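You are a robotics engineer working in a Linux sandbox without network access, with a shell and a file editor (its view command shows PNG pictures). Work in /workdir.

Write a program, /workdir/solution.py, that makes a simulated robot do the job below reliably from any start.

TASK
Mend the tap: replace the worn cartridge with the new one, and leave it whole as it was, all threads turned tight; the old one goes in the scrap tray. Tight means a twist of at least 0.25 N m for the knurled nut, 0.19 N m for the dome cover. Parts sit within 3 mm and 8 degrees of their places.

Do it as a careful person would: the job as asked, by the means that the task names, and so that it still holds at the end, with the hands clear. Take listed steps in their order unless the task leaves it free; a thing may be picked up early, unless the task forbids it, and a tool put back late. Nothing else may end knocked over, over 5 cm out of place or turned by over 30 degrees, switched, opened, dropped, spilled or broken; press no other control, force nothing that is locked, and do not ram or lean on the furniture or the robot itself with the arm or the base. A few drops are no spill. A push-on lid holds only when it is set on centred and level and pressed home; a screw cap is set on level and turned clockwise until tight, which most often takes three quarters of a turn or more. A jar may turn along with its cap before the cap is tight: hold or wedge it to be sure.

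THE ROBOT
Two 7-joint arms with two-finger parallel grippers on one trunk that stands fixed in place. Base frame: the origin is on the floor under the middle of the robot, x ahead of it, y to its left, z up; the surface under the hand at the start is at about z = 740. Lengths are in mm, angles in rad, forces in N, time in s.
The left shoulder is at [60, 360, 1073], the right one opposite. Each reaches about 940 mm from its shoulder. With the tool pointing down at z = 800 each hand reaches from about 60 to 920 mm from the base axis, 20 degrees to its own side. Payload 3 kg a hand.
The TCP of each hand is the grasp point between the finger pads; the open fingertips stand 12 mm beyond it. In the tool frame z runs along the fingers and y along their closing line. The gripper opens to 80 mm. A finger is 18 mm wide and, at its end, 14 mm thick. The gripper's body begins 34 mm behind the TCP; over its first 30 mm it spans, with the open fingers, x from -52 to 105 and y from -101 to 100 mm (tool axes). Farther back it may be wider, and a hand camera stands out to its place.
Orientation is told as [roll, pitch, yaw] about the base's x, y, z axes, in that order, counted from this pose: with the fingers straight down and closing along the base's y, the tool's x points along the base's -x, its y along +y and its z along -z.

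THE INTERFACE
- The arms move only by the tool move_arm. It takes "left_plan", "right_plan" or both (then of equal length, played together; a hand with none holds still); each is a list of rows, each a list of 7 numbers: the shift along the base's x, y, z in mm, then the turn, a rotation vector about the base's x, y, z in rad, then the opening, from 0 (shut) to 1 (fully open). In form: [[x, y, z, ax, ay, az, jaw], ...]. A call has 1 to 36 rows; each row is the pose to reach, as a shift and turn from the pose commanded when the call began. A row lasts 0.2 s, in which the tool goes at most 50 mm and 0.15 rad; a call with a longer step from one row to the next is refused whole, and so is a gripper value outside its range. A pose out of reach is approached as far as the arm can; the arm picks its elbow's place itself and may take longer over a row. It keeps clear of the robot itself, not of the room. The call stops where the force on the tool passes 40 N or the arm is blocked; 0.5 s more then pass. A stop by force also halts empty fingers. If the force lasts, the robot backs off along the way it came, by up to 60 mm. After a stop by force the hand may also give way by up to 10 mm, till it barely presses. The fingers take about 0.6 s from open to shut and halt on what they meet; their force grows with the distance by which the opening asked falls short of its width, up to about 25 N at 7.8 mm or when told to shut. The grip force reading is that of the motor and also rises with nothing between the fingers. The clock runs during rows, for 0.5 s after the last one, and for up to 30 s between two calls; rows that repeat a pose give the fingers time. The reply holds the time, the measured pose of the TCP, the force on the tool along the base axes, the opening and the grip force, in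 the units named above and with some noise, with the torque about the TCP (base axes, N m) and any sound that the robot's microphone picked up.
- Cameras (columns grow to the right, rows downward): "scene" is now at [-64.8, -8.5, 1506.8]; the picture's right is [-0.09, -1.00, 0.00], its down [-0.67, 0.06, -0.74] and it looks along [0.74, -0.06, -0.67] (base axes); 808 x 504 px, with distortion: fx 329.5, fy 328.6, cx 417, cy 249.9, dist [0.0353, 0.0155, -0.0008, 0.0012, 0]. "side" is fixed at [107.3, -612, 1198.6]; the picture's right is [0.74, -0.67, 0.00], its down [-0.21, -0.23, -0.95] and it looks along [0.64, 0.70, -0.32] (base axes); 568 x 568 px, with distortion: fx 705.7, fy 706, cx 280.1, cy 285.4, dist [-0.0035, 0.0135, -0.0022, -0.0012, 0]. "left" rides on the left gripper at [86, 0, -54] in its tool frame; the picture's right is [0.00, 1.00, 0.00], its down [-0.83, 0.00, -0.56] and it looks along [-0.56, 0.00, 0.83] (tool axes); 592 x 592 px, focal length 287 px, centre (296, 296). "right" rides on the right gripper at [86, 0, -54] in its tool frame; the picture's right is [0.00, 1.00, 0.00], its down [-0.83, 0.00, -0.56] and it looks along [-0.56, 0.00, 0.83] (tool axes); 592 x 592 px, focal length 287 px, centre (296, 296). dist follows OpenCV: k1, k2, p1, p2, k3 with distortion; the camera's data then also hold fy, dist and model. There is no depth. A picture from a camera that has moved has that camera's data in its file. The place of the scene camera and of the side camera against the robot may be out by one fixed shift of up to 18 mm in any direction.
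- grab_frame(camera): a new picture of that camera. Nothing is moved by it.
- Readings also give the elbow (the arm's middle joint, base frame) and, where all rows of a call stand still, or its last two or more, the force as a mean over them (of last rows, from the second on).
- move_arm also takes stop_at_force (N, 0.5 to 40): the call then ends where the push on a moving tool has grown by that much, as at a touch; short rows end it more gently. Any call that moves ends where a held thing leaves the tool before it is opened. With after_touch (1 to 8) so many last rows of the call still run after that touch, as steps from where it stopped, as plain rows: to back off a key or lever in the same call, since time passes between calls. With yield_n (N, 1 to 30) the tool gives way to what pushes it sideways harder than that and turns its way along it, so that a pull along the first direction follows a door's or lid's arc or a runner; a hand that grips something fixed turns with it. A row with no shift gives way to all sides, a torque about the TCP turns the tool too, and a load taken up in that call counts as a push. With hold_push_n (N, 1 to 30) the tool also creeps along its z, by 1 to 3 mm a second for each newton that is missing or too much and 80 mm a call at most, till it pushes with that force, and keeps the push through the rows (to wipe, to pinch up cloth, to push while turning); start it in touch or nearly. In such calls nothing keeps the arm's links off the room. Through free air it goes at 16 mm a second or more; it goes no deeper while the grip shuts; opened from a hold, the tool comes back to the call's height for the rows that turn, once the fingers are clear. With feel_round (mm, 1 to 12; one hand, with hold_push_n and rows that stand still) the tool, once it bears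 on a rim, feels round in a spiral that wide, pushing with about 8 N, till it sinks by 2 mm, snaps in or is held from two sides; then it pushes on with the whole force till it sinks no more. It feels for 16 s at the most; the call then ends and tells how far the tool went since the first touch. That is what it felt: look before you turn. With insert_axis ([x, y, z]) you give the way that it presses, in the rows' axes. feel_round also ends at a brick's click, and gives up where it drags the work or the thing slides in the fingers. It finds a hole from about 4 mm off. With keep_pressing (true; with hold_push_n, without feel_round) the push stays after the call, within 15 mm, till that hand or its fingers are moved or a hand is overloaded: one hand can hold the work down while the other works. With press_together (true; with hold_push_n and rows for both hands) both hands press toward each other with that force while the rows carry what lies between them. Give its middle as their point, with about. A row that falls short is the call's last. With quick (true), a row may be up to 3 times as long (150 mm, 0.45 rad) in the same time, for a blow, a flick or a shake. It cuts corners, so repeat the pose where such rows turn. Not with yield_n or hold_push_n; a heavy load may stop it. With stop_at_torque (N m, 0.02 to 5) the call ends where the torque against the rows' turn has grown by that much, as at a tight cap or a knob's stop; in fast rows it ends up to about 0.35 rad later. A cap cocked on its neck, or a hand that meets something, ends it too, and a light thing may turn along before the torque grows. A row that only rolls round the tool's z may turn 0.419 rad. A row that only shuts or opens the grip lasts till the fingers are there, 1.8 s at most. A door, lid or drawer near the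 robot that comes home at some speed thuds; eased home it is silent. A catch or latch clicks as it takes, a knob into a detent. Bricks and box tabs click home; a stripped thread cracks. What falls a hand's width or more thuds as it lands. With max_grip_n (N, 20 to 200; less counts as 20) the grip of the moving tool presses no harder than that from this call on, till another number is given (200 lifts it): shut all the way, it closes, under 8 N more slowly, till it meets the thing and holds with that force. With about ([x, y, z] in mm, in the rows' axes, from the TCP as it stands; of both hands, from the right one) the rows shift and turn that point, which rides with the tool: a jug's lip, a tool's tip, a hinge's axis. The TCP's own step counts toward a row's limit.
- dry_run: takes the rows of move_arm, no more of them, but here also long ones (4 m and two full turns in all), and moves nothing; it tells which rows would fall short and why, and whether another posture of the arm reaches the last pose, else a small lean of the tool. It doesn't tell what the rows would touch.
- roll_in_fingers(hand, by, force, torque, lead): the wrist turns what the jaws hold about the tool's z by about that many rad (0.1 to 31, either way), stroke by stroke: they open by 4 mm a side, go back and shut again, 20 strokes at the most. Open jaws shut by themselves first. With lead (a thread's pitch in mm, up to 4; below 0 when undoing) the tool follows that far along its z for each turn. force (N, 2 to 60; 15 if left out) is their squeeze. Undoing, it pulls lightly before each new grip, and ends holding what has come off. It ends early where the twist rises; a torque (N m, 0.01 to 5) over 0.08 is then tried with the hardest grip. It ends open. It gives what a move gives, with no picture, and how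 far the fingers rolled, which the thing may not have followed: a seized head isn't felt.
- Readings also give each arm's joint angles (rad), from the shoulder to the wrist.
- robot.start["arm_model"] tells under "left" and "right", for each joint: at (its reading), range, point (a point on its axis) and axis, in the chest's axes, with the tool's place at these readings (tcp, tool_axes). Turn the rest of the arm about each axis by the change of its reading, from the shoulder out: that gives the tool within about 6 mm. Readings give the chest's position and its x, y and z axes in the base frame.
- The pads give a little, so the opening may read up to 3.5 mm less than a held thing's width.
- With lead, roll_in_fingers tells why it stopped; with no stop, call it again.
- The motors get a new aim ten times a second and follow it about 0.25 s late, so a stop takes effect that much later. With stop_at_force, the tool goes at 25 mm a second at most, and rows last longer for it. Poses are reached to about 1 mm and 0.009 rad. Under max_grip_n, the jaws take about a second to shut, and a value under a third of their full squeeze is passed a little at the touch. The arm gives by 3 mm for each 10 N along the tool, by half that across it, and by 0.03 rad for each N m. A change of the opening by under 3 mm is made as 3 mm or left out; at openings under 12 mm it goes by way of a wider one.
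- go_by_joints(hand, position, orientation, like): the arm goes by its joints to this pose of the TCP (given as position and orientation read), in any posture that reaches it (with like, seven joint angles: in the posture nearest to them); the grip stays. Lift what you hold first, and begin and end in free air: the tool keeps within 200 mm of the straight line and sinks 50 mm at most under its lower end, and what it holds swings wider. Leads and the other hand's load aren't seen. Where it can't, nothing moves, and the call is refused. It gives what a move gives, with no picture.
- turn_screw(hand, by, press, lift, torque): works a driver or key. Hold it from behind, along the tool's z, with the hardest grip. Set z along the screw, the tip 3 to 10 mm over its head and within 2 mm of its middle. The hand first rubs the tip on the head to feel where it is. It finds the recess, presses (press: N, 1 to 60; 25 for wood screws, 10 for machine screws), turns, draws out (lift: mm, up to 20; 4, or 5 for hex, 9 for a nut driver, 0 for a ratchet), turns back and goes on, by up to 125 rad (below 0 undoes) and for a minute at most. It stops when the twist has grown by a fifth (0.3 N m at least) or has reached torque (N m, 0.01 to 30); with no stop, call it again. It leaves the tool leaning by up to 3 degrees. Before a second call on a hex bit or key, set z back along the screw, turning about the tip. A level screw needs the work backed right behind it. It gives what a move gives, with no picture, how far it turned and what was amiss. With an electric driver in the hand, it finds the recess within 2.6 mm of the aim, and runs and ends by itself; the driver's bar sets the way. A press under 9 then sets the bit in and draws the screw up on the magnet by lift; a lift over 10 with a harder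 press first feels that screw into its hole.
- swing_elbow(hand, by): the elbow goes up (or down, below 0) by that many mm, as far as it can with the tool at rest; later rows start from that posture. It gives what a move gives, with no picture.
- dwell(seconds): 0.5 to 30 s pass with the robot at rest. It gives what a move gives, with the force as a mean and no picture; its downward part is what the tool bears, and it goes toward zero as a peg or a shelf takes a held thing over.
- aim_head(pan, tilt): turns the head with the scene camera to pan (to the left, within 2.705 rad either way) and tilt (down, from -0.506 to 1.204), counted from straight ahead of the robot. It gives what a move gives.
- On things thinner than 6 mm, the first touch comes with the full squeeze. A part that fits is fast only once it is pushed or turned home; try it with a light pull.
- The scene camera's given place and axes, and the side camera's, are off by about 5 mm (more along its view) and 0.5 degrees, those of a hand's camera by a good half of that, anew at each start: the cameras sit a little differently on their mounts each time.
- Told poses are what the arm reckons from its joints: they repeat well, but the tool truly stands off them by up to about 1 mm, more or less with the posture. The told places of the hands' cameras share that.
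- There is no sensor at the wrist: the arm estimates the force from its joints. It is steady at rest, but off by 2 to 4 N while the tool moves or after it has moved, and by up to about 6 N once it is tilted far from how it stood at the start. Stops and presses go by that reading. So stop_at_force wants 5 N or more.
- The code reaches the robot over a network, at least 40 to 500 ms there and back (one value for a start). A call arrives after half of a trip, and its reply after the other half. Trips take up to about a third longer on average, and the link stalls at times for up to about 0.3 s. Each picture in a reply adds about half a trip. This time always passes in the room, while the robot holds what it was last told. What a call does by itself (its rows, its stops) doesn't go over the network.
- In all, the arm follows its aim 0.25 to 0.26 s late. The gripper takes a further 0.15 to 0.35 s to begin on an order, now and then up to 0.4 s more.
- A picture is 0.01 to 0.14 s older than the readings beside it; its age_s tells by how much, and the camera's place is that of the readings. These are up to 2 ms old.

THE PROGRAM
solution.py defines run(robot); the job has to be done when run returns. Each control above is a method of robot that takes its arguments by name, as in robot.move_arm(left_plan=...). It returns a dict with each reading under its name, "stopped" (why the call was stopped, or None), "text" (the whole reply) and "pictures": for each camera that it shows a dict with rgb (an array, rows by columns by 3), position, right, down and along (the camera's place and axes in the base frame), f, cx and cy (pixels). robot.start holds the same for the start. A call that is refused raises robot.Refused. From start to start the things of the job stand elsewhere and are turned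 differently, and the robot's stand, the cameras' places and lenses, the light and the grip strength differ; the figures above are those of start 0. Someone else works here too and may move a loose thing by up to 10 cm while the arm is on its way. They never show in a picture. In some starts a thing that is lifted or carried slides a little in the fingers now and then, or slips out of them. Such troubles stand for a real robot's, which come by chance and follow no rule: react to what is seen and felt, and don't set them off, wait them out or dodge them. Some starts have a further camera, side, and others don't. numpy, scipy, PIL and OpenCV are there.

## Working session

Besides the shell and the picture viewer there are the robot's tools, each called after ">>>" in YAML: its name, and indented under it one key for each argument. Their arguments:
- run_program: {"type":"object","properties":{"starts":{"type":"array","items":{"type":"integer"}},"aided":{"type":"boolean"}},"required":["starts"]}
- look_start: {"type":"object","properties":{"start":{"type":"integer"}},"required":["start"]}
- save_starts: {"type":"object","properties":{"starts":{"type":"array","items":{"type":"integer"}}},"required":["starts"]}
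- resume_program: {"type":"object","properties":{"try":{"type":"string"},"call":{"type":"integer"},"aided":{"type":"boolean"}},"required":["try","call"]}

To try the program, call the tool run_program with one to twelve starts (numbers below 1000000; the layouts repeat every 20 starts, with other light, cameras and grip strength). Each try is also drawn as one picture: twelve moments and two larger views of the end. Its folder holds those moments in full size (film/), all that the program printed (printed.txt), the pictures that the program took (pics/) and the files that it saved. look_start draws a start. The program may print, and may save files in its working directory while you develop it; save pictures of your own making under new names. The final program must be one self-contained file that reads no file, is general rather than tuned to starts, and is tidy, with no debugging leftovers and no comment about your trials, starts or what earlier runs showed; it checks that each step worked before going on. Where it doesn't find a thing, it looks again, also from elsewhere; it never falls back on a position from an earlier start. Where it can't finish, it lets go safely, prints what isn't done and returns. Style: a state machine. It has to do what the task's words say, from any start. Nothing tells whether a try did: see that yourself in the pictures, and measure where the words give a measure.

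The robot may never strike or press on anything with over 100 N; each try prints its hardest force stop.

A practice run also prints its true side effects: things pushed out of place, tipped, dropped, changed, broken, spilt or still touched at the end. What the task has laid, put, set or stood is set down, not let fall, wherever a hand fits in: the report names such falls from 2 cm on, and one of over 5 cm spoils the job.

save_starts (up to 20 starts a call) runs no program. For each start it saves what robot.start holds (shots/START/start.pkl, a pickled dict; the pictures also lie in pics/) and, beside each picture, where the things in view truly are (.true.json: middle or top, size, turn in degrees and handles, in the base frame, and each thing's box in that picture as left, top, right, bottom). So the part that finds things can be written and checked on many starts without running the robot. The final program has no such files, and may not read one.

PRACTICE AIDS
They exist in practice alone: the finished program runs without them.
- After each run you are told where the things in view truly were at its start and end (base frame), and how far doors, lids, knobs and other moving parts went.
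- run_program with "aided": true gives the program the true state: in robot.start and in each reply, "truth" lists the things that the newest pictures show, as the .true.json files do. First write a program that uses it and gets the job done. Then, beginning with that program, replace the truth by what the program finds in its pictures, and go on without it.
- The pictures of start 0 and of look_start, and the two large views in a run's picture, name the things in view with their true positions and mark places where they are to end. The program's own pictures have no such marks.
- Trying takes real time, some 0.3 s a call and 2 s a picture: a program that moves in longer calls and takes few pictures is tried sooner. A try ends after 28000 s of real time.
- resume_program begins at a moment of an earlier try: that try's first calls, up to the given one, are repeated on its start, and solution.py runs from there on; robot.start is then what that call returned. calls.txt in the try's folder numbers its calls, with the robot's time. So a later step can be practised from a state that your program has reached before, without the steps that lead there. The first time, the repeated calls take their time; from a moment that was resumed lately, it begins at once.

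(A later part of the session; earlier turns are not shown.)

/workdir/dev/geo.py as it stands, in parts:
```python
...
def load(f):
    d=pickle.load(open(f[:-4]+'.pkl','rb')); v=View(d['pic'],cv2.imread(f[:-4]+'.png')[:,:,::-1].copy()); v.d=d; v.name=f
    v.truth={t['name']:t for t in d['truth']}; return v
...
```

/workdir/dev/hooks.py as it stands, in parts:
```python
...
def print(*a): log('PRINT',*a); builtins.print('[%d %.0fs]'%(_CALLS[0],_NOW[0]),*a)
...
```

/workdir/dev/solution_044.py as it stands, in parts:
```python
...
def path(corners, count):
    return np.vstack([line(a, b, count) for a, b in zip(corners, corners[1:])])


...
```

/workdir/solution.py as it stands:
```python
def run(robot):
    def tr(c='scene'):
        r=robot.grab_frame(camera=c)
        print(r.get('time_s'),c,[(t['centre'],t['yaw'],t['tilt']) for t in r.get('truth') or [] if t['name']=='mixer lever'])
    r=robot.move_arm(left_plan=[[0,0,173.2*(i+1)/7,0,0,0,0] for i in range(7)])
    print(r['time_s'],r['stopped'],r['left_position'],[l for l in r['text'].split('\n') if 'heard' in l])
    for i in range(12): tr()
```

View /workdir/v/m1.png

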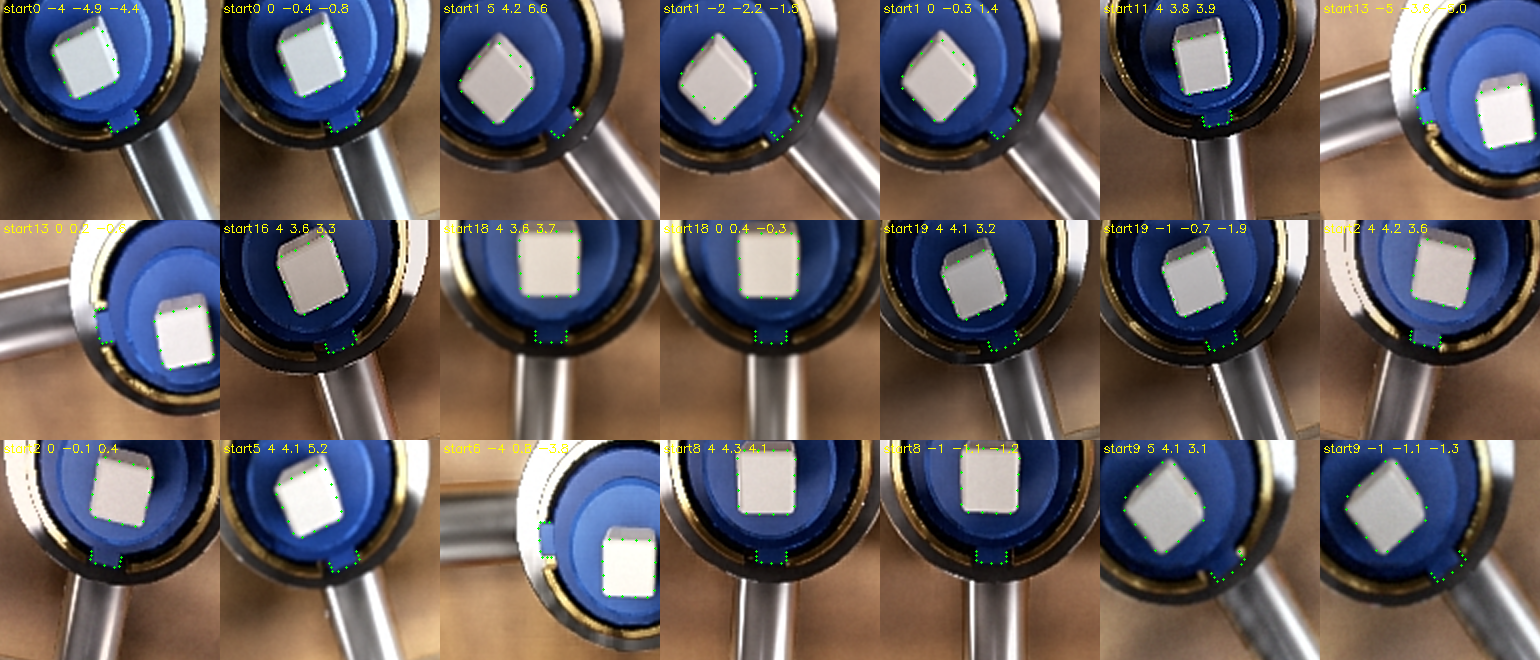

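>>> resume_program:
  try: "049_start5"
  call: 601
  aided: true

```text
start 5: the program ran to its end; ended at 986 s after 13 calls; force stops 0; side effects: mt lever on the floor; picture: runs/050_start5/film.png
truly, at the start (base frame, mm): new cartridge middle [565.0, -155.0, 788.0], turned 151.0 degrees; dome cover middle [690.0, 95.0, 869.0], turned -90.0 degrees; mixer lever middle [651.0, 95.0, 902.0], turned -90.0 degrees; scrap top [670.0, -235.0, 756.0], turned -90.0 degrees; old mixer tap middle [626.0, 95.0, 810.0], turned -90.0 degrees; tap kit board middle [620.0, 95.0, 746.0], turned -90.0 degrees; scrap tray middle [670.0, -235.0, 766.0], turned -90.0 degrees
truly, at the end (base frame, mm): new cartridge middle [689.0, 95.0, 866.0], turned -86.0 degrees; dome cover middle [690.0, 95.0, 869.0], turned -56.0 degrees; mixer lever middle [669.0, 486.0, 28.0], turned -161.0 degrees; worn cartridge middle [670.0, -233.0, 792.0], turned -126.0 degrees; scrap top [670.0, -235.0, 756.0], turned -90.0 degrees; tap kit board middle [620.0, 95.0, 746.0], turned -90.0 degrees; old mixer tap middle [626.0, 95.0, 810.0], turned -90.0 degrees; tap leaflet middle [904.0, 223.0, 873.0], turned -87.0 degrees; folded work shorts middle [652.0, -536.0, 764.0], turned -89.0 degrees; folded work shorts middle [634.0, -550.0, 748.0], turned -91.0 degrees
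984.1 stopped in row 4 (left hand): the held thing left the tool; the commanded pose is now the measured one [529.3, 276.5, 868.3] []
None scene [([306.0, 151.0, 504.0], 92.0, 143)]
None scene [([270.0, 109.0, 65.0], -161.0, 107)]
None scene [([339.0, 206.0, 163.0], 135.0, 138)]
None scene [([437.0, 331.0, 75.0], -130.0, 69)]
None scene [([554.0, 423.0, 54.0], -7.0, 149)]
None scene [([634.0, 476.0, 41.0], 158.0, 45)]
None scene [([667.0, 484.0, 35.0], -162.0, 19)]
None scene [([669.0, 485.0, 29.0], -162.0, 11)]
None scene [([669.0, 486.0, 28.0], -161.0, 11)]
None scene [([669.0, 486.0, 28.0], -161.0, 11)]
None scene [([669.0, 486.0, 28.0], -161.0, 11)]
None scene [([669.0, 486.0, 28.0], -161.0, 11)]
```

```bash
cd /workdir && cp dev/solution_044.py solution.py; cat > /tmp/drops.py <<'EOF'
import glob,re,pickle,os
import numpy as np
TN={'lever':'mixer lever'}
out=[]
for f in sorted(glob.glob('/workdir/runs/0*/log.txt')):
    d=os.path.dirname(f); L=open(f).read().split('\n')
    ms=sorted(int(os.path.basename(x)[1:-4]) for x in glob.glob(d+'/m[0-9]*.pkl'))
    for i,l in enumerate(L):
        if 'slipped out' in l or 'injected' in l:
            c=int(l.split()[0])
            j=i
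            while j>0 and '-> [' not in L[j]: j-=1
            p=np.array(eval(re.search(r'-> (\[.*?\])',L[j])[1]))
            for m in ms:
                if m>c:
                    try: M=pickle.load(open('%s/m%03d.pkl'%(d,m),'rb'))
                    except Exception: break
                    T={t['name']:t for t in M.get('truth') or []}; n=TN.get(M['part'],M['part'])
                    if n in T and M['tap'] is not None:
                        q=np.array(T[n]['centre']); tp=M['tap'][0]
                        out.append(('nat' if 'slipped' in l else 'inj',n[:6],os.path.basename(d),(tp-p)[:2].round(),round(p[2]-752),(tp-q)[:2].round(),round(q[2]-752),round(np.hypot(*(q-p)[:2])))); break
for k in ('nat','inj'):
    o=[x for x in out if x[0]==k]; D=np.array([x[-1] for x in o]); print(k,len(o),np.percentile(D,[50,75,90,95,100]))
for x in out:
    if x[0]=='nat' or x[-1]>90: print(*x)
EOF
python /tmp/drops.py; python - <<'EOF'
import json,glob
for n in (5,8,16):
    for f in glob.glob('/workdir/shots/%d/pics/000_scene.true.json'%n):
        t=json.load(open(f)); t=t if isinstance(t,list) else t.get('things',t)
        print(n,[(x['name'],x.get('centre'),x.get('size')) for x in t if x['name'] in ('tap kit board','tap leaflet')])
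EOF
```

```text
nat 21 [  3.  22. 163. 193. 252.]
inj 122 [  3.   40.   78.9 178.  263. ]
nat dome c 015_start7 [ -18. -172.] 220 [   2. -180.] 12 21
nat dome c 015_start7 [ -18. -173.] 220 [   2. -180.] 12 22
nat knurle 017_start15 [ 0. -0.] 172 [-0. -1.] 113 0
nat worn c 017_start19 [ 1. -1.] 163 [ 1. -1.] 114 1
nat new ca 017_start5 [ 159. -281.] 219 [ 168. -288.] 36 12
nat new ca 017_start5 [1. 0.] 175 [ 0. -0.] 114 1
nat dome c 019_start12 [0. 0.] 154 [ 0. -0.] 120 1
nat new ca 019_start12 [ 199. -257.] 226 [ 201. -258.] 36 2
nat new ca 019_start12 [ 205. -228.] 194 [ 202. -294.] 19 66
nat mixer  019_start5 [ 35. -49.] 200 [ 155. -200.] 13 193
nat knurle 025_start12 [ 124. -256.] 28 [ 123. -256.] 7 1
nat knurle 025_start13 [ 118. -261.] 103 [ 121. -260.] 7 3
inj worn c 025_start17 [1. 0.] 216 [182. 190.] 19 263
inj new ca 025_start3 [63. 24.] 217 [-24. 232.] 16 226
inj worn c 025_start8 [  0. 205.] 238 [-88. 257.] 18 103
inj mixer  027_start16 [54. 12.] 201 [  2. 162.] 17 159
inj worn c 027_start17 [-0. -0.] 216 [167. 169.] 16 238
inj dome c 027_start8 [  51. -207.] 200 [-128.  -44.] 0 242
inj new ca 028_start1 [ 3. -8.] 217 [-180.  123.] 4 226
nat worn c 028_start18 [ 0. -0.] 175 [2. 1.] 114 2
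nat new ca 028_start3 [-10. 162.] 140 [ 31. 197.] 18 53
inj mixer  028_start5 [1. 0.] 198 [106. -74.] 35 129
nat mixer  028_start5 [ 78. -94.] 207 [ -26. -219.] 13 163
inj worn c 041_start12 [0. 1.] 204 [ 26. 212.] 21 213
inj new ca 041_start12 [73. -9.] 218 [  34. -125.] 17 122
inj mixer  041_start19 [-1.  0.] 200 [-123.  131.] 12 179
nat knurle 041_start7 [  43. -133.] 103 [  42. -132.] 7 2
nat knurle 041_start7 [  66. -144.] 28 [  56. -143.] 7 10
nat knurle 041_start7 [-0. 69.] 200 [-3. 63.] 41 7
nat dome c 049_start13 [  41. -179.] 200 [  41. -178.] 12 1
nat dome c 049_start5 [  60. -180.] 129 [  62. -178.] 12 3
nat mixer  049_start5 [ 162. -181.] 116 [  22. -391.] -724 252
5 [('tap kit board', [620.0, 95.0, 746.0], [880.0, 320.0, 12.0])]
8 [('tap leaflet', [844.0, 243.0, 873.0], [420.0, 193.0, 265.0])]
16 [('tap leaflet', [799.0, 171.0, 873.0], [420.0, 193.0, 265.0])]
```

```bash
cd /workdir; ls; ls src dev; wc -l src/*; cat build.py; cat /tmp/ed.py
```

```text
build.py
dev
pics
runs
shots
solution.py
src
start0
tab.py
v
dev:
a1.py
base.py
cases.py
e1.py
e10.py
e11.py
e12.py
e2.py
e3.py
e4.py
e5.py
e6.py
e7.py
e8.py
e9.py
ed.py
geo.py
hooks.py
lib.py
mont.py
solution_034.py
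solution_044.py
x1.py
x10.py
x11.py
x12.py
x13.py
x2.py
x3.py
x4.py
x5.py
x6.py
x7.py
x8.py
x9.py

src:
p0_head.py
p1_kit.py
p2_sight.py
p3_arm.py
p4_job.py
  114 src/p0_head.py
  194 src/p1_kit.py
  434 src/p2_sight.py
  231 src/p3_arm.py
 1133 src/p4_job.py
 2106 total
import sys,glob,pickle,base64
# build.py [dev] [resume runs/X call] [exp file]
a=sys.argv[1:]
s='\n'.join(open(f).read().rstrip('\n')+'\n' for f in sorted(glob.glob('/workdir/src/p[0-9]*.py')))
if a:
    s+=open('/workdir/dev/hooks.py').read()
    if 'resume' in a:
        i=a.index('resume'); d=pickle.load(open('%s/s%03d.pkl'%(a[i+1],int(a[i+2])),'rb')); d['call']=int(a[i+2]); d['model']=pickle.load(open('/workdir/shots/0/start.pkl','rb'))['arm_model']
        s+='import base64\nRESUME=pickle.loads(base64.b64decode(%r))\n'%base64.b64encode(pickle.dumps(d))
    if 'exp' in a: s+=open(a[a.index('exp')+1]).read()
compile(s,'solution.py','exec'); open('/workdir/solution.py','w').write(s); print(len(s.split('\n')),'lines')
def sub(f,a,b,n=1):
    f='/workdir/src/'+{'H':'p0_head.py','K':'p1_kit.py','S':'p2_sight.py','A':'p3_arm.py','J':'p4_job.py'}.get(f,'../'+f)
    s=open(f).read(); assert s.count(a)>=1,(f,a); assert n==0 or s.count(a)==n,(f,a,s.count(a)); open(f,'w').write(s.replace(a,b))
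def between(f,start,end,new):
    f='/workdir/src/'+{'H':'p0_head.py','K':'p1_kit.py','S':'p2_sight.py','A':'p3_arm.py','J':'p4_job.py'}.get(f,'../'+f)
    s=open(f).read(); assert s.count(start)==1,(start,s.count(start)); i=s.index(start); j=s.index(end,i+1); open(f,'w').write(s[:i]+new+s[j:])
```

```bash
cd /workdir; cat src/p0_head.py src/p1_kit.py
```

```text
"""Replace the worn cartridge of a mixer tap and put the tap together again.

The program is a state machine (class Job).  Things are found by laying edge
and colour models of the kit's parts over the pictures.  Lengths are in mm,
angles in rad, forces in N.  A part's own frame has its origin in the middle of
its foot and its x axis along its lug, handle or spout.
"""
import re
from collections import Counter
from contextlib import contextmanager, suppress
from dataclasses import dataclass, field, replace
from enum import Enum, auto

import cv2
import numpy as np
from scipy.spatial import cKDTree
from scipy.spatial.transform import Rotation

UP = np.array([0.0, 0.0, 1.0])
TABLE_HEIGHT = 740.0
BOARD_THICKNESS = 12.0


class Trouble(Exception):
    """A step did not work; the state machine decides how to go on."""


class OutOfSight(Trouble):
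    """No camera can be brought over a place."""


class Slip(Trouble):
    """What the fingers held has left them."""


# ------------------------------------------------------------------ geometry

def turned(yaw):
    return Rotation.from_rotvec([0.0, 0.0, yaw]).as_matrix()


def pitched(angle):
    return Rotation.from_rotvec([0.0, angle, 0.0]).as_matrix()


def heading(yaw):
    return np.array([np.cos(yaw), np.sin(yaw), 0.0])


def wrapped(angle):
    return (angle + np.pi) % (2 * np.pi) - np.pi


def at_height(point, z):
    return np.array([point[0], point[1], z], float)


def apart(a, b):
    """Horizontal distance between two points."""
    return float(np.hypot(a[0] - b[0], a[1] - b[1]))


def unit(vector):
    return vector / np.linalg.norm(vector)


def span(half, step):
    count = int(round(half / step))
    return np.arange(-count, count + 1) * step


def lattice(xs, ys, zs=(0.0,)):
    return np.stack(np.meshgrid(xs, ys, zs), -1).reshape(-1, 3).astype(float)


@dataclass(eq=False)
class Pose:
    position: np.ndarray
    axes: np.ndarray

    @property
    def yaw(self):
        return float(np.arctan2(self.axes[1, 0], self.axes[0, 0]))

    @property
    def tilt(self):
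        return float(np.arccos(np.clip(self.axes[2, 2], -1, 1)))

    def outward(self, points):
        """From this frame into the base frame."""
        return np.asarray(points, float) @ self.axes.T + self.position

    def inward(self, points):
        """From the base frame into this frame."""
        return (np.asarray(points, float) - self.position) @ self.axes

    def along(self, distance):
        """Shifted along its own z."""
        return Pose(self.outward(distance * UP), self.axes)

    def times(self, other):
        return Pose(self.outward(other.position), self.axes @ other.axes)

    def inverse(self):
        return Pose(self.inward(np.zeros(3)), self.axes.T)

    def seen_from(self, frame):
        return frame.inverse().times(self)

    def nudged(self, change):
        """Shifted by change[:3] and turned by change[3:], in the base's axes."""
        return Pose(self.position + change[:3],
                    Rotation.from_rotvec(change[3:6]).as_matrix() @ self.axes)


# ------------------------------------------------------------------- the kit

def ring(radius, z, count=40, centre=(0.0, 0.0)):
    """Edge points of a level circle: rows of a point and its tangent."""
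    a = (np.arange(count) + 0.5) * 2 * np.pi / count
    return np.c_[centre[0] + radius * np.cos(a), centre[1] + radius * np.sin(a),
                 np.full(count, z), -np.sin(a), np.cos(a), np.zeros(count)]


def line(start, end, count):
    start, way = np.array(start, float), np.subtract(end, start)
    share = (np.arange(count)[:, None] + 0.5) / count
    return np.c_[start + share * way, np.tile(unit(way), (count, 1))]


def path(corners, count):
    return np.vstack([line(a, b, count) for a, b in zip(corners, corners[1:])])


def rectangle(x0, x1, half_y, z, count):
    return path([(x0, -half_y, z), (x1, -half_y, z), (x1, half_y, z),
                 (x0, half_y, z), (x0, -half_y, z)], count)


@dataclass(eq=False)
class Shape:
    """What a camera sees of a thing, in the thing's own frame."""
    edges: np.ndarray
    solids: list = field(default_factory=list)   # tubes: inner and outer radius, foot, top
    skins: list = field(default_factory=list)    # pairs of a material and points on it
    outlined: bool = False                       # the tubes' outlines count as edges too

    def raised(self, z):
        return Shape(self.edges + [0, 0, z, 0, 0, 0],
                     [(a, b, foot + z, top + z) for a, b, foot, top in self.solids],
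                     [(material, points[:, :3] + z * UP) for material, points in self.skins],
                     self.outlined)

    def __add__(self, other):
        return Shape(np.vstack([self.edges, other.edges]), self.solids + other.solids,
                     self.skins + other.skins, self.outlined)

    @property
    def cloud(self):
        """Points all over the thing's outside."""
        rings = [ring(outer, z, 20) for _, outer, foot, top in self.solids
                 for z in np.linspace(foot, top, int((top - foot) / 8) + 2)]
        return np.vstack(rings + [self.edges])[:, :3]

    def visible(self, points, eye):
        rays = eye - points[:, :3]
        rays /= np.linalg.norm(rays, axis=1, keepdims=True)
        probes = points[:, None, :3] + rays[:, None] * np.arange(1.5, 150, 1.5)[:, None]
        radius, z = np.hypot(probes[..., 0], probes[..., 1]), probes[..., 2]
        free = np.ones(len(points), bool)
        for inner, outer, foot, top in self.solids:
            free &= ~((radius > inner) & (radius < outer - 0.4)
                      & (z > foot + 0.4) & (z < top - 0.4)).any(1)
        return free

    def outlines(self, eye):
        """Where the tubes' sides turn away from this point."""
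        away, lines = np.hypot(eye[0], eye[1]), []
        for _, outer, foot, top in self.solids:
            count = int((top - foot) * away / np.linalg.norm(eye) / 2)
            for side in (-1, 1) if count and away > outer else ():
                rim = outer * heading(np.arctan2(eye[1], eye[0]) + side * np.arccos(outer / away))
                lines.append(line(rim + foot * UP, rim + top * UP, count))
        return lines

    def seen_from(self, eye):
        """The shape without what it hides of itself from this point."""
        edges = np.vstack([self.edges] + (self.outlines(eye) if self.outlined else []))
        skins = [(material, points[self.visible(points, eye)]) for material, points in self.skins]
        return Shape(edges[self.visible(edges, eye)], self.solids, [skin for skin in skins if len(skin[1])],
                     self.outlined)


@dataclass(eq=False)
class Part:
    name: str
    shape: Shape            # what of it is round
    width: float            # between the fingers
    waist: float            # the middle of the band that they take, above its foot
    grip: float             # the TCP above its foot
    height: float
    seat: float             # its foot above the tap's foot when it is home
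    key: Shape = None       # what tells which way it points
    inside: Shape = None    # the walls of a hollow part, with the edges within
    most_tilt: float = np.pi    # at which it can come to rest
    likeness: float = 1.0       # from which it counts as seen when it lies askew
    turns: int = 0          # length of its thread
    tight: float = 0.0      # twist that the task asks for, N m

    @property
    def whole(self):
        return self.shape + self.key if self.key else self.shape

    @property
    def middle(self):
        return float(self.shape.edges[:, 2].mean())

    @property
    def diameters(self):
        return [2 * outer for _, outer, _, _ in self.shape.solids]

    @property
    def all_round(self):
        """Its round shape as it is seen from any side."""
        if self.inside:
            return Shape(np.vstack([self.shape.edges, self.inside.edges]), self.inside.solids, outlined=True)
        return Shape(self.shape.edges, self.shape.solids, self.shape.skins, outlined=True)

    def shape_at(self, pose):
        """The whole shape to look for when it has this attitude."""
        if pose.tilt < 0.5:
            return self.whole
        return self.all_round + self.key if self.key else self.all_round


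STEM = Shape(rectangle(-4.45, 4.45, 4.45, 71.5, 8))


def cartridge(name, material):
    lug = path([(17.4, -3.4, 37), (20.3, -3.4, 37), (20.3, 3.4, 37), (17.4, 3.4, 37)], 3)
    stem = rectangle(-4.45, 4.45, 4.45, 71.5, 4)
    solids = [(-1, 17.4, 0, 38), (-1, 12.3, 37, 52), (-1, 5, 51, 71)]
    body = Shape(np.vstack([ring(17.4, 38), ring(12.3, 52, 28), ring(17.3, 0)]), solids,
                 [(material, np.vstack([ring(15, 38, 10), ring(9, 52, 8), ring(17.4, 10, 9), ring(17.4, 26, 8)]))])
    key = Shape(np.vstack([lug, lug, stem]), solids,
                [(material, line((19, -3, 37), (19, 3, 37), 3))])
    return Part(name, body, width=24.5, waist=45, grip=52, height=72, seat=78, key=key,
                most_tilt=0.6 * np.pi, likeness=0.77)


HANDLE_LENGTH = 100.0
LEVER = Part(
    'lever',
    Shape(np.vstack([ring(20, 23, 48), ring(21.8, 0)]),
          [(-1, 20, 0, 23), (-1, 21.8, 0, 8), (-1, 10, 22, 25)]),
    width=44, waist=10, grip=15, height=34, seat=133,
    key=Shape(np.vstack([ring(1.8, 26.6, 8, (8, 4)), ring(1.8, 26.6, 8, (8, -4)),
                         line((25, 8.4, 22.8), (99, 8.1, 34.4), 12),
                         line((25, -8.4, 22.8), (99, -8.1, 34.4), 12),
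                         line((99, -8, 34.4), (99, 8, 34.4), 4),
                         rectangle(-4.8, 4.8, 4.8, 0, 3)])))
HANDLE = np.vstack([line((24, y, z), (99, y, z + 11.6), 25)[:, :3] for y in (-8, 0, 8) for z in (15, 22.8)])
DOME = Part(
    'dome cover',
    Shape(np.vstack([ring(26, 21.3), ring(14.25, 25.1), ring(27.5, 0)]),
          [(14.7, 27.5, 0, 19), (14.7, 20, 18, 24.5)]),
    width=55, waist=10, grip=15, height=25, seat=104, turns=2, tight=0.19,
    inside=Shape(np.vstack([ring(25.2, 0), ring(20.8, 21.5), ring(14.1, 21.5)]),
                 [(25.6, 27.5, 0, 19), (22.5, 26, 18, 21.5), (14.7, 22.9, 21.3, 24.6)]))
NUT = Part(
    'knurled nut',
    Shape(np.vstack([ring(23.75, 14.2), ring(12.9, 14.2), ring(24.2, 0)]),
          [(13.3, 24.2, 0, 14)]),
    width=48.5, waist=7, grip=13.5, height=14, seat=106, turns=3, tight=0.25,
    inside=Shape(np.vstack([ring(21.2, 0), ring(21.2, 9.5), ring(12.9, 9.5)]),
                 [(21.7, 24.2, 0, 14), (13.3, 22.1, 9.3, 14)]))
WORN = cartridge('worn cartridge', 'rusty')
NEW = cartridge('new cartridge', 'blue')
PITCH = 1.5

BLOCK_HEIGHT = 32.0
BLOCK = Shape(rectangle(-55, 84.7, 99.8, BLOCK_HEIGHT, 20), [(-1, 27.3, 30, 104)],
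              [('oak', lattice((-35, 15, 65), (-80, -55, 55, 80), (BLOCK_HEIGHT,)))])
BODY = Shape(np.vstack([ring(27.1, 104), ring(20.9, 115), ring(18.7, 115.5)]),
             [(18.9, 20.9, 103, 115)])
COLLAR_HEIGHT = 116.0
TRAY_FLOOR = 4.0
TRAY_HEIGHT = 28.0
TRAY = Shape(rectangle(-64, 64, 54, TRAY_HEIGHT, 12),
             skins=[('red', lattice((-45, 0, 45), (-35, 0, 35), (15,)))])

# In the tap's frame: the block's top with the spout, and the end of the room that is free behind the board.
TAP_BULK = np.vstack([lattice(np.linspace(-55, 85, 15), span(100, 10), (BLOCK_HEIGHT,)),
                      lattice(np.arange(30, 190, 10), (-13, 0, 13), (60, 80, 100))])
ROOM_BEHIND = 112.0
BACKDROP = np.vstack([lattice((-ROOM_BEHIND - 0.35 * height,), span(600, 15), (height,))
                      for height in range(0, 290, 20)])


def tap_shape(stack, proud=0.0):
    """The tap on its block with these parts in their places, the topmost so much too high."""
    shape = BLOCK + BODY
    for part in stack:
        seated = (part.whole if part is LEVER else part.shape).raised(part.seat + proud * (part is stack[-1]))
        if part.turns:
            seated.solids = [(-1, *solid[1:]) for solid in seated.solids]
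        shape = shape + Shape(seated.edges, seated.solids)
    return shape
```

```bash
cd /workdir; cat src/p2_sight.py
```

```text
# --------------------------------------------------------------------- sight

# Materials by their tint, which is (log R/G, log G/B) less that of the board, and by how spotty they are.
MATERIALS = {
    'beige': lambda u, v, spots: (abs(u - 0.04) < 0.2) & (abs(v - 0.04) < 0.2),
    'rusty': lambda u, v, spots: (abs(u - 0.09) < 0.23) & (abs(v - 0.2) < 0.33) & (spots > 2.5),
    'oak': lambda u, v, spots: (u > 0.02) & (u < 0.35) & (v > 0.07) & (v < 0.35),
    'blue': lambda u, v, spots: (u < -0.25) & (v < -0.42),
    'red': lambda u, v, spots: (u > 0.25) & (v < 0.08),
}
HAND_COVERS_FROM_ROW = 530


def grain_of(image, blur):
    """Each pixel's edge direction as a complex number of twice its angle; small where no edge is."""
    red, green, blue = cv2.split(cv2.GaussianBlur(image, (0, 0), blur))
    doubled, power = 0, (0.02 / (0.5 + blur)) ** 2
    for channel in ((red + green + blue) / 3, red - green, green - blue):
        gx, gy = (cv2.Sobel(channel, cv2.CV_32F, *order) / 8 for order in ((1, 0), (0, 1)))
        doubled, power = doubled + (gy - 1j * gx) ** 2, power + gx * gx + gy * gy
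    return doubled / power


def spots_of(image):
    """How much a picture varies round each pixel in its calmest direction, as against its usual pixel."""
    light = cv2.GaussianBlur(image[..., 1:].mean(2), (0, 0), 1.0)
    gx, gy = (cv2.Sobel(light, cv2.CV_32F, *order) for order in ((1, 0), (0, 1)))
    xx, yy, xy = (cv2.GaussianBlur(product, (0, 0), 3.0) for product in (gx * gx, gy * gy, gx * gy))
    spots = np.sqrt(np.maximum((xx + yy) / 2 - np.hypot((xx - yy) / 2, xy), 0))
    return spots / np.clip(np.median(spots), 0.04, 0.07)


class View:
    """A picture with its camera.  `mount` corrects the camera's told place and axes."""

    def __init__(self, picture, on_hand, mount=np.zeros(6), board_tint=np.zeros(2)):
        self.told = Pose(np.array(picture['position'], float),
                         Rotation.from_matrix(np.c_[picture['right'], picture['down'],
                                                    picture['along']]).as_matrix())
        self.focal = np.array([picture['f'], picture.get('fy', picture['f'])], np.float32)
        self.centre = np.array([picture['cx'], picture['cy']], np.float32)
        self.rgb = np.ascontiguousarray(picture['rgb'][:HAND_COVERS_FROM_ROW if on_hand else None])
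        if picture.get('dist') is not None:
            lens = np.r_[np.c_[np.diag(self.focal), self.centre], [UP]]
            self.rgb = cv2.undistort(self.rgb, lens, np.array(picture['dist'], float))
        self.size = np.array(self.rgb.shape[1::-1])
        smooth = cv2.GaussianBlur(self.rgb.astype(np.float32), (0, 0), 0.7)
        self.lab = cv2.cvtColor(smooth / 255, cv2.COLOR_RGB2Lab)
        self.log = np.log(smooth + 8)
        self.tint = cv2.GaussianBlur(-np.diff(self.log, axis=2), (0, 0), 0.8) - board_tint
        self.spots = spots_of(self.log)
        self.grains, self.unexplained = {}, np.ones(self.rgb.shape[:2], np.uint8)
        self.remount(mount)

    def remount(self, mount):
        self.camera = self.told.times(Pose(mount[:3], Rotation.from_rotvec(mount[3:]).as_matrix()))

    def project(self, points):
        local = self.camera.inward(points)
        return local[..., :2] / np.maximum(local[..., 2:], 1.0) * self.focal + self.centre

    def shows(self, pixels, margin=0):
        return ((pixels >= margin) & (pixels <= self.size - 1 - margin)).all(-1)

    def sample(self, image, pixels):
        index = np.rint(np.clip(pixels, 0, self.size - 1)).astype(int)
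        return image[index[..., 1], index[..., 0]]

    def made_of(self, material, points):
        pixels = self.project(points)
        tint = self.sample(self.tint, pixels)
        return MATERIALS[material](tint[..., 0], tint[..., 1], self.sample(self.spots, pixels)) & self.shows(pixels)

    def usual_tint(self, points):
        """The tint of the brighter half of these points."""
        pixels = self.project(points)
        pixels = pixels[self.shows(pixels)]
        if len(pixels) < 20:
            return np.zeros(2)
        light = self.sample(self.log, pixels).sum(1)
        return np.median(self.sample(self.tint, pixels)[light >= np.median(light)], axis=0)

    def grain(self, blur):
        blur = round(max(blur, 0.5) * 2) / 2
        if blur not in self.grains:
            grain = grain_of(self.log, blur) * self.unexplained
            self.grains[blur] = np.dstack([grain.real, grain.imag]).astype(np.float32)
        return self.grains[blur]

    def pass_over(self, points):
        """Blot out a thing that is known to be there, so that nothing else is matched to it."""
        pixels = self.project(points)
        if self.shows(pixels, -100).all():
            cv2.fillConvexPoly(self.unexplained, cv2.convexHull(np.int32(np.rint(pixels))), 0)
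            self.grains.clear()

    def nearest_edges(self, points, tangents, reach):
        """Where the picture has an edge across each model point: place, normal, weight."""
        pixels = self.project(points)
        along = self.project(points + 0.1 * tangents) - pixels
        along /= np.linalg.norm(along, axis=1, keepdims=True) + 1e-9
        normals = along[:, ::-1] * [1, -1]
        steps = span(reach + 1, 0.5)
        profile = 0
        for side in (-1.5, 0.0, 1.5):
            probes = (pixels + side * along)[:, None] + steps[:, None] * normals[:, None]
            probes = np.clip(probes, -10, 2000).astype(np.float32)
            profile = profile + cv2.remap(self.lab, probes[..., 0], probes[..., 1], cv2.INTER_LINEAR) / 3
        slope = np.linalg.norm((profile[:, 2:] - profile[:, :-2]) * [1, 1.5, 1.5], axis=2)
        before, here, after, steps = slope[:, :-2], slope[:, 1:-1], slope[:, 2:], steps[2:-2]
        merit = ((here >= before) & (here > after)) * np.minimum(here, 12) * np.exp(-(steps / reach) ** 2)
        best = merit.argmax(1)
        a, b, c = (values[np.arange(len(best)), best] for values in (before, here, after))
        offset = steps[best] + np.clip(0.25 * (a - c) / np.minimum(a - 2 * b + c, -1e-6), -0.5, 0.5)
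        found = (merit.max(1) > 0) & (b > 1.0) & self.shows(pixels, reach + 2)
        return pixels + offset[:, None] * normals, normals, found * np.minimum(b / 6, 1)


def skin_match(view, shape, positions, axes):
    """The share of a shape's coloured points that look right, for each position."""
    shares = [view.made_of(material, positions[:, None] + points[:, :3] @ axes.T).mean(1)
              for material, points in shape.skins]
    return np.mean(shares, axis=0) if shares else np.ones(len(positions))


def edge_match(view, shape, positions, axes, blur):
    """How well the picture's edges run along the shape's, up to 1, for each position."""
    if not len(shape.edges):
        return np.zeros(len(positions))
    turn = axes.T @ view.camera.axes
    origins, offsets, tangents = (np.float32(vectors.T) for vectors in (
        view.camera.inward(positions), shape.edges[:, :3] @ turn, shape.edges[:, 3:] @ turn))
    points = origins[:, :, None] + offsets[:, None]
    x, y = points[:2] / np.maximum(points[2], 1)
    dx, dy = tangents[0] - x * tangents[2], tangents[1] - y * tangents[2]
    grain = cv2.remap(view.grain(blur), x * view.focal[0] + view.centre[0], y * view.focal[1] + view.centre[1],
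                      cv2.INTER_NEAREST)
    square = dx * dx + dy * dy + 1e-9
    cosine, sine = (dx * dx - dy * dy) / square, 2 * dx * dy / square
    if not shape.outlined:
        return (grain[..., 0] * cosine + grain[..., 1] * sine).mean(1)
    # Seen from its side a tube is mostly parallel lines, which must not be enough for a match.
    weight = np.sqrt(square)
    weight /= weight.sum(1, keepdims=True)
    cosine, sine = (part - (weight * part).sum(1, keepdims=True) for part in (cosine, sine))
    return ((weight * (grain[..., 0] * cosine + grain[..., 1] * sine)).sum(1)
            / np.maximum((weight * (cosine * cosine + sine * sine)).sum(1), 0.5))


def match(view, shape, pose):
    """Edge and colour match of a shape at one pose."""
    shape, place = shape.seen_from(pose.inward(view.camera.position)), pose.position[None]
    return (float(edge_match(view, shape, place, pose.axes, 0.5)[0]),
            float(skin_match(view, shape, place, pose.axes)[0]))


def likeness(matches):
    """Edge and colour match in one number."""
    edges, colour = matches
    return edges + 0.4 * colour


def looks_like(views, part, shape, pose):
    return np.mean([likeness(match(view, shape, pose)) for view in views]) > part.likeness


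def support(views, shape, pose):
    """How much of the pictures a shape at this pose explains: the more edges that match, the better."""
    return sum((match(view, shape, pose)[0] - 0.3)
               * len(shape.seen_from(pose.inward(view.camera.position)).edges) for view in views)


def sweep(views, shape, positions, rotations, step, count=1):
    """The best few of all these poses of a shape; the positions lie `step` apart."""
    middle, scored = positions.mean(0), []
    for axes in rotations:
        likely, score = positions, np.zeros(len(positions))
        for view in views:
            seen = shape.seen_from(Pose(middle, axes).inward(view.camera.position))
            blur = 0.4 * step * view.focal[0] / np.linalg.norm(middle - view.camera.position)
            skin = skin_match(view, seen, likely, axes)
            keep = skin >= 0.6 * skin.max()
            likely = likely[keep]
            score = score[keep] + edge_match(view, seen, likely, axes, blur) + 0.4 * skin[keep]
        scored += [(score[i], likely[i], axes) for i in np.argsort(-score)[:20 * count]]
    best = []
    for _, position, axes in sorted(scored, key=lambda entry: -entry[0]):
        if all(np.linalg.norm(position - pose.position) > 4 * step for pose in best):
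            best.append(Pose(position, axes))
            if len(best) == count:
                break
    return best


def adjust(layout, spread, reaches=(5, 4, 3, 2, 2)):
    """Robust least squares on edges.

    layout(change) yields (view, edges, pose) for a change of the unknowns, and
    `spread` tells how far each unknown may be off.  Returns the best change.
    """
    spread = np.asarray(spread, float)
    free = np.eye(len(spread))[spread > 0] * spread
    state = np.zeros(len(free))
    for reach in reaches:
        targets = [view.nearest_edges(pose.outward(edges[:, :3]), edges[:, 3:] @ pose.axes.T, reach)
                   for view, edges, pose in layout(state @ free)]

        def misses(values):
            return np.concatenate([((view.project(pose.outward(edges[:, :3])) - places) * normals).sum(1)
                                   for (view, edges, pose), (places, normals, _)
                                   in zip(layout(values @ free), targets)])

        miss = misses(state)
        slopes = np.stack([(misses(state + nudge) - miss) * 1e3 for nudge in 1e-3 * np.eye(len(free))], 1)
        trust = np.concatenate([target[2] for target in targets])
        step = np.zeros(len(free))
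        for _ in range(6):
            weight = trust * np.clip(1 - ((miss + slopes @ step) / max(0.8 * reach, 1.5)) ** 2, 0, 1) ** 2
            step = -np.linalg.solve(slopes.T @ (slopes * weight[:, None]) + np.eye(len(free)),
                                    slopes.T @ (weight * miss) + state)
        state = state + step
    return state @ free


def refine(views, shape, pose, spread):
    """The pose near this one at which the shape fits the pictures best."""
    seen = [(view, shape.seen_from(pose.inward(view.camera.position)).edges) for view in views]
    return pose.nudged(adjust(lambda change: [(*pair, pose.nudged(change)) for pair in seen], spread))


def calibrate(views, shape, pose, height_spread):
    """From several views of one thing: the camera's mount and the thing's pose."""
    edges = [shape.seen_from(pose.inward(view.camera.position)).edges for view in views]

    def layout(change):
        for view, seen in zip(views, edges):
            view.remount(change[6:])
            yield view, seen, pose.nudged(change)

    change = adjust(layout, [5, 5, height_spread, 0, 0, 0.05] + [3] * 3 + [0.005] * 3,
                    reaches=(12, 10, 8, 6, 4, 3, 2, 2))
    for view in views:
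        view.remount(change[6:])
    return change[6:], pose.nudged(change)


def all_yaws(step, within=np.pi, about=0.0):
    return [turned(about + yaw) for yaw in span(within, step)]


def find_flat(view, shape, centre, half, step, rotations, height_spread=0.3, count=3):
    """The best (match, pose) of a shape that stands at the centre's height, or None."""
    positions = centre + lattice(span(half, step), span(half, step))
    positions = positions[view.shows(view.project(positions + shape.edges[:, 2].mean() * UP))]
    if not len(positions):
        return None
    spread = [step + 2, step + 2, height_spread, 0, 0, 0.1 * (len(rotations) > 1)]
    found = []
    for pose in sweep([view], shape, positions, rotations, step, count):
        pose = refine([view], shape, pose, spread)
        found.append((match(view, shape, pose), pose))
    return best_of(found)


def find_rectangles(view, material, length, width, centre, half, count):
    """Poses of the level rectangles of this size and material that stand out best round a point."""
    cell = 3.0
    steps, reach = span(half, cell), span(np.hypot(length, width) / 2 + 2 * cell, cell)
    points = centre + lattice(steps, steps)
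    pixels = view.project(points).reshape(len(steps), -1, 2)
    plan = cv2.remap(view.log, np.clip(pixels, -10, 2000).astype(np.float32), None, cv2.INTER_LINEAR)
    grain = grain_of(plan, 1.0) * view.shows(pixels, 3)
    colour = view.made_of(material, points).reshape(grain.shape).astype(np.float32)
    best, yaws = np.zeros(grain.shape), np.zeros(grain.shape)
    for yaw in np.arange(0, np.pi, 0.05):
        local = abs(lattice(reach, reach) @ turned(yaw)).reshape(len(reach), -1, 3)
        past_end, past_side = local[..., 0] - length / 2, local[..., 1] - width / 2
        sides, ends = (abs(past_side) < cell) & (past_end < 0), (abs(past_end) < cell) & (past_side < 0)
        inside = (past_end < 0) & (past_side < 0)
        along = (grain * np.exp(-2j * yaw)).real.astype(np.float32)
        score = (cv2.filter2D(along, -1, (sides / sides.sum() - ends / ends.sum()) / 2)
                 + 0.3 * cv2.filter2D(colour, -1, inside / inside.sum()))
        yaws[score > best] = yaw
        best = np.maximum(best, score)
    best, found = best.ravel(), []
    while len(found) < count and best.max() > 0.35:
        top = best.argmax()
        found.append(Pose(points[top], turned(yaws.ravel()[top])))
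        best[np.linalg.norm(points - points[top], axis=1) < 30] = 0
    return found


def best_of(found):
    return max(filter(None, found), key=lambda entry: likeness(entry[0]), default=None)


def find_tap(view, stack, centre, half):
    """The best (match, pose) of the tap within `half` of this point on the board, or None."""
    shape, found = tap_shape(stack), []
    for block in find_rectangles(view, 'oak', 140, 200, centre + BLOCK_HEIGHT * UP, half + 130, 3):
        for yaw in (block.yaw, block.yaw + np.pi):
            axis = at_height(block.position - 15 * heading(yaw), centre[2])
            found.append(find_flat(view, shape, axis, 21, 3.0, all_yaws(0.04, 0.08, yaw), 4, 2))
    return best_of(found)


def track_tap(view, stack, last):
    """The tap's pose if it is about where it was, else None."""
    found = find_flat(view, tap_shape(stack), last.position, 6, 1.0, all_yaws(0.02, 0.08, last.yaw), count=1)
    if found and found[0][0] > 0.4 and match(view, BLOCK, found[1])[0] > 0.2:
        return found[1]
    return None


def find_tray(view, centre, half):
    """The tray's pose within `half` of this point on the board, or None."""
    found = best_of(
        find_flat(view, TRAY, at_height(rim.position, centre[2]), 9, 3.0, all_yaws(0.05, 0.1, rim.yaw), count=1)
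        for rim in find_rectangles(view, 'red', 128, 108, centre + TRAY_HEIGHT * UP, half + 90, 3))
    return found[1] if found and min(found[0]) > 0.35 else None


def find_standing(view, part, centre, half):
    """The pose of a part that stands upright within `half` of this point, or None."""
    found = find_flat(view, part.shape, centre, half, 2.0, [np.eye(3)])
    if not found or found[0][0] < (0.4 if part.shape.skins else 0.55) or found[0][1] < 0.4:
        return None
    if not part.key:
        return found[1]
    return refine([view], part.whole, keyed([view], part, found[1]), [1, 1, 0.3, 0, 0, 0.05])


def keyed(views, part, pose):
    """A part's pose, turned about its own axis to where its handle or lug is seen."""
    return sweep(views, part.key, pose.position[None], [pose.axes @ turn for turn in all_yaws(0.035)], 0.7)[0]


def attitudes(part, step):
    """Tilt by tilt, the rotations that a fallen part may have."""
    for tilt in np.linspace(0, part.most_tilt, 1 + round(part.most_tilt / step)):
        count = 1 + int(2 * np.pi * np.sin(tilt) / step)
        yield [turned(yaw) @ pitched(tilt) for yaw in np.linspace(0, 2 * np.pi, count, endpoint=False)]


def find_resting(view, part, ground):
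    """Where a part seems to rest on these points, in any attitude: pairs of support and middle."""
    shape, found = part.all_round.raised(-part.middle), []
    ground = ground[view.shows(view.project(ground), 10)]
    _, tiles = np.unique((ground[:, :2] - ground[:1, :2]) // 128, axis=0, return_inverse=True)
    for rotations in attitudes(part, np.pi / 10):
        lift = -(shape.cloud @ rotations[0].T)[:, 2].min()
        for tile in set(tiles):
            for pose in sweep([view], shape, ground[tiles == tile] + lift * UP, rotations, 4.0, 2):
                pose = refine([view], shape, pose, [4, 4, 4, 0.2, 0.2, 0.2])
                edges, colour = match(view, shape, pose)
                if edges > 0.33 and colour > 0.3:
                    found.append((support([view], shape, pose), pose.position))
    leads = []
    for lead in sorted(found, key=lambda lead: -lead[0]):
        if all(apart(lead[1], middle) > 25 for _, middle in leads):
            leads.append(lead)
    return leads


def best_lead(leads, tried):
    """The untried one of these middles that has the most support from all views, or None."""
    fresh = [middle for _, middle in leads if all(apart(middle, other) > 15 for other in tried)]
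    return max(fresh, default=None,
               key=lambda middle: sum(weight for weight, other in leads if apart(middle, other) < 15))


def find_seated(views, part, stack, tap):
    """The pose of a part if the tap looks more as if it sat squarely on top than not; else None."""
    tap = refine(views, tap_shape([]), tap, [1, 1, 0, 0, 0, 0.01])
    best, proud = max((support(views, tap_shape(stack + [part], proud), tap), proud) for proud in range(12))
    return tap.along(part.seat + proud) if best > support(views, tap_shape(stack), tap) + 30 else None


def stem_turn(view, seat):
    """By how much a seated cartridge is turned against this pose: the mean of a fit to all of it and to its stem."""
    whole = refine([view], NEW.whole, seat, [1, 1, 3, 0, 0, 0.1])
    stem = refine([view], STEM, whole, [1, 1, 3, 0, 0, 0.1])
    return np.mean([wrapped(pose.yaw - seat.yaw) for pose in (whole, stem)])


def find_on_stem(views, tap):
    """The lever's pose if it rests on the stem, with its handle level or drooping; else None."""
    shape = LEVER.all_round + LEVER.key
    positions = tap.outward(lattice(span(3, 3), span(3, 3), LEVER.seat + np.arange(0, 22, 3)))
    rotations = [turn @ pitched(droop) for turn in all_yaws(0.06) for droop in (0.0, 0.1, 0.2)]
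    pose = refine(views, shape, sweep(views, shape, positions, rotations, 3.0)[0], [2, 2, 2, 0.1, 0.1, 0.1])
    return pose if looks_like(views, LEVER, shape, pose) else None


def find_askew(views, part, middle, height_play):
    """The pose of a part in any attitude with its middle near this point, or None."""
    shape, found = part.all_round.raised(-part.middle), []
    middles = middle + lattice(span(15, 3), span(15, 3), span(height_play, 3))
    tilts = list(attitudes(part, 0.19))
    for first in range(0, len(tilts), 3):
        for pose in sweep(views, shape, middles, sum(tilts[first:first + 3], []), 3.0, 2):
            found.append(refine(views, shape, pose, [3, 3, 3, 0.1, 0.1, 0.1]).along(-part.middle))
    shape = part.all_round
    if part.key:
        shape = shape + part.key
        found = [refine(views, shape, keyed(views, part, pose), [1, 1, 1, 0.1, 0.1, 0.1]) for pose in found]
    pose = max(found, key=lambda pose: support(views, shape, pose))
    return pose if looks_like(views, part, shape, pose) else None


def recheck(view, shape, pose):
    """The pose of a thing if it is still within a few millimetres of this one, else None."""
    found = find_flat(view, replace(shape, skins=[]), pose.position, 5, 1.0, [pose.axes], count=1)
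    return found[1] if found and found[0][0] > 0.35 else None


def find_held(view, part, hand, expected):
    """A held part's pose in the hand's frame, or None.  It may have slid or tipped."""
    whole = part.shape_at(expected)
    shape = Shape(whole.edges[np.hypot(*whole.edges[:, :2].T) < 40], whole.solids,
                  outlined=whole.outlined).raised(-part.grip)
    pivot, best = hand.times(expected).along(part.grip).position, None
    for aside, down, lean in ((3, 3, 0.0), (12, 12 + part.height - part.grip, 0.42)):
        slides = lattice(span(aside, 1.0), span(1, 1.0), np.arange(-down, aside + 1)) @ hand.axes.T
        rotations = [hand.axes @ pitched(angle) @ expected.axes for angle in span(lean, 0.07)]
        pose, = sweep([view], shape, pivot + slides, rotations, 1.0)
        pose = refine([view], shape, pose, [2, 2, 2, 0.02, 0.02, 0])
        quality = match(view, shape, pose)[0]
        if best is None or quality > best[0] + 0.08:
            best = quality, pose
        if quality > 0.7:
            break
    return best[1].along(-part.grip).seen_from(hand) if best[0] > 0.3 else None
```

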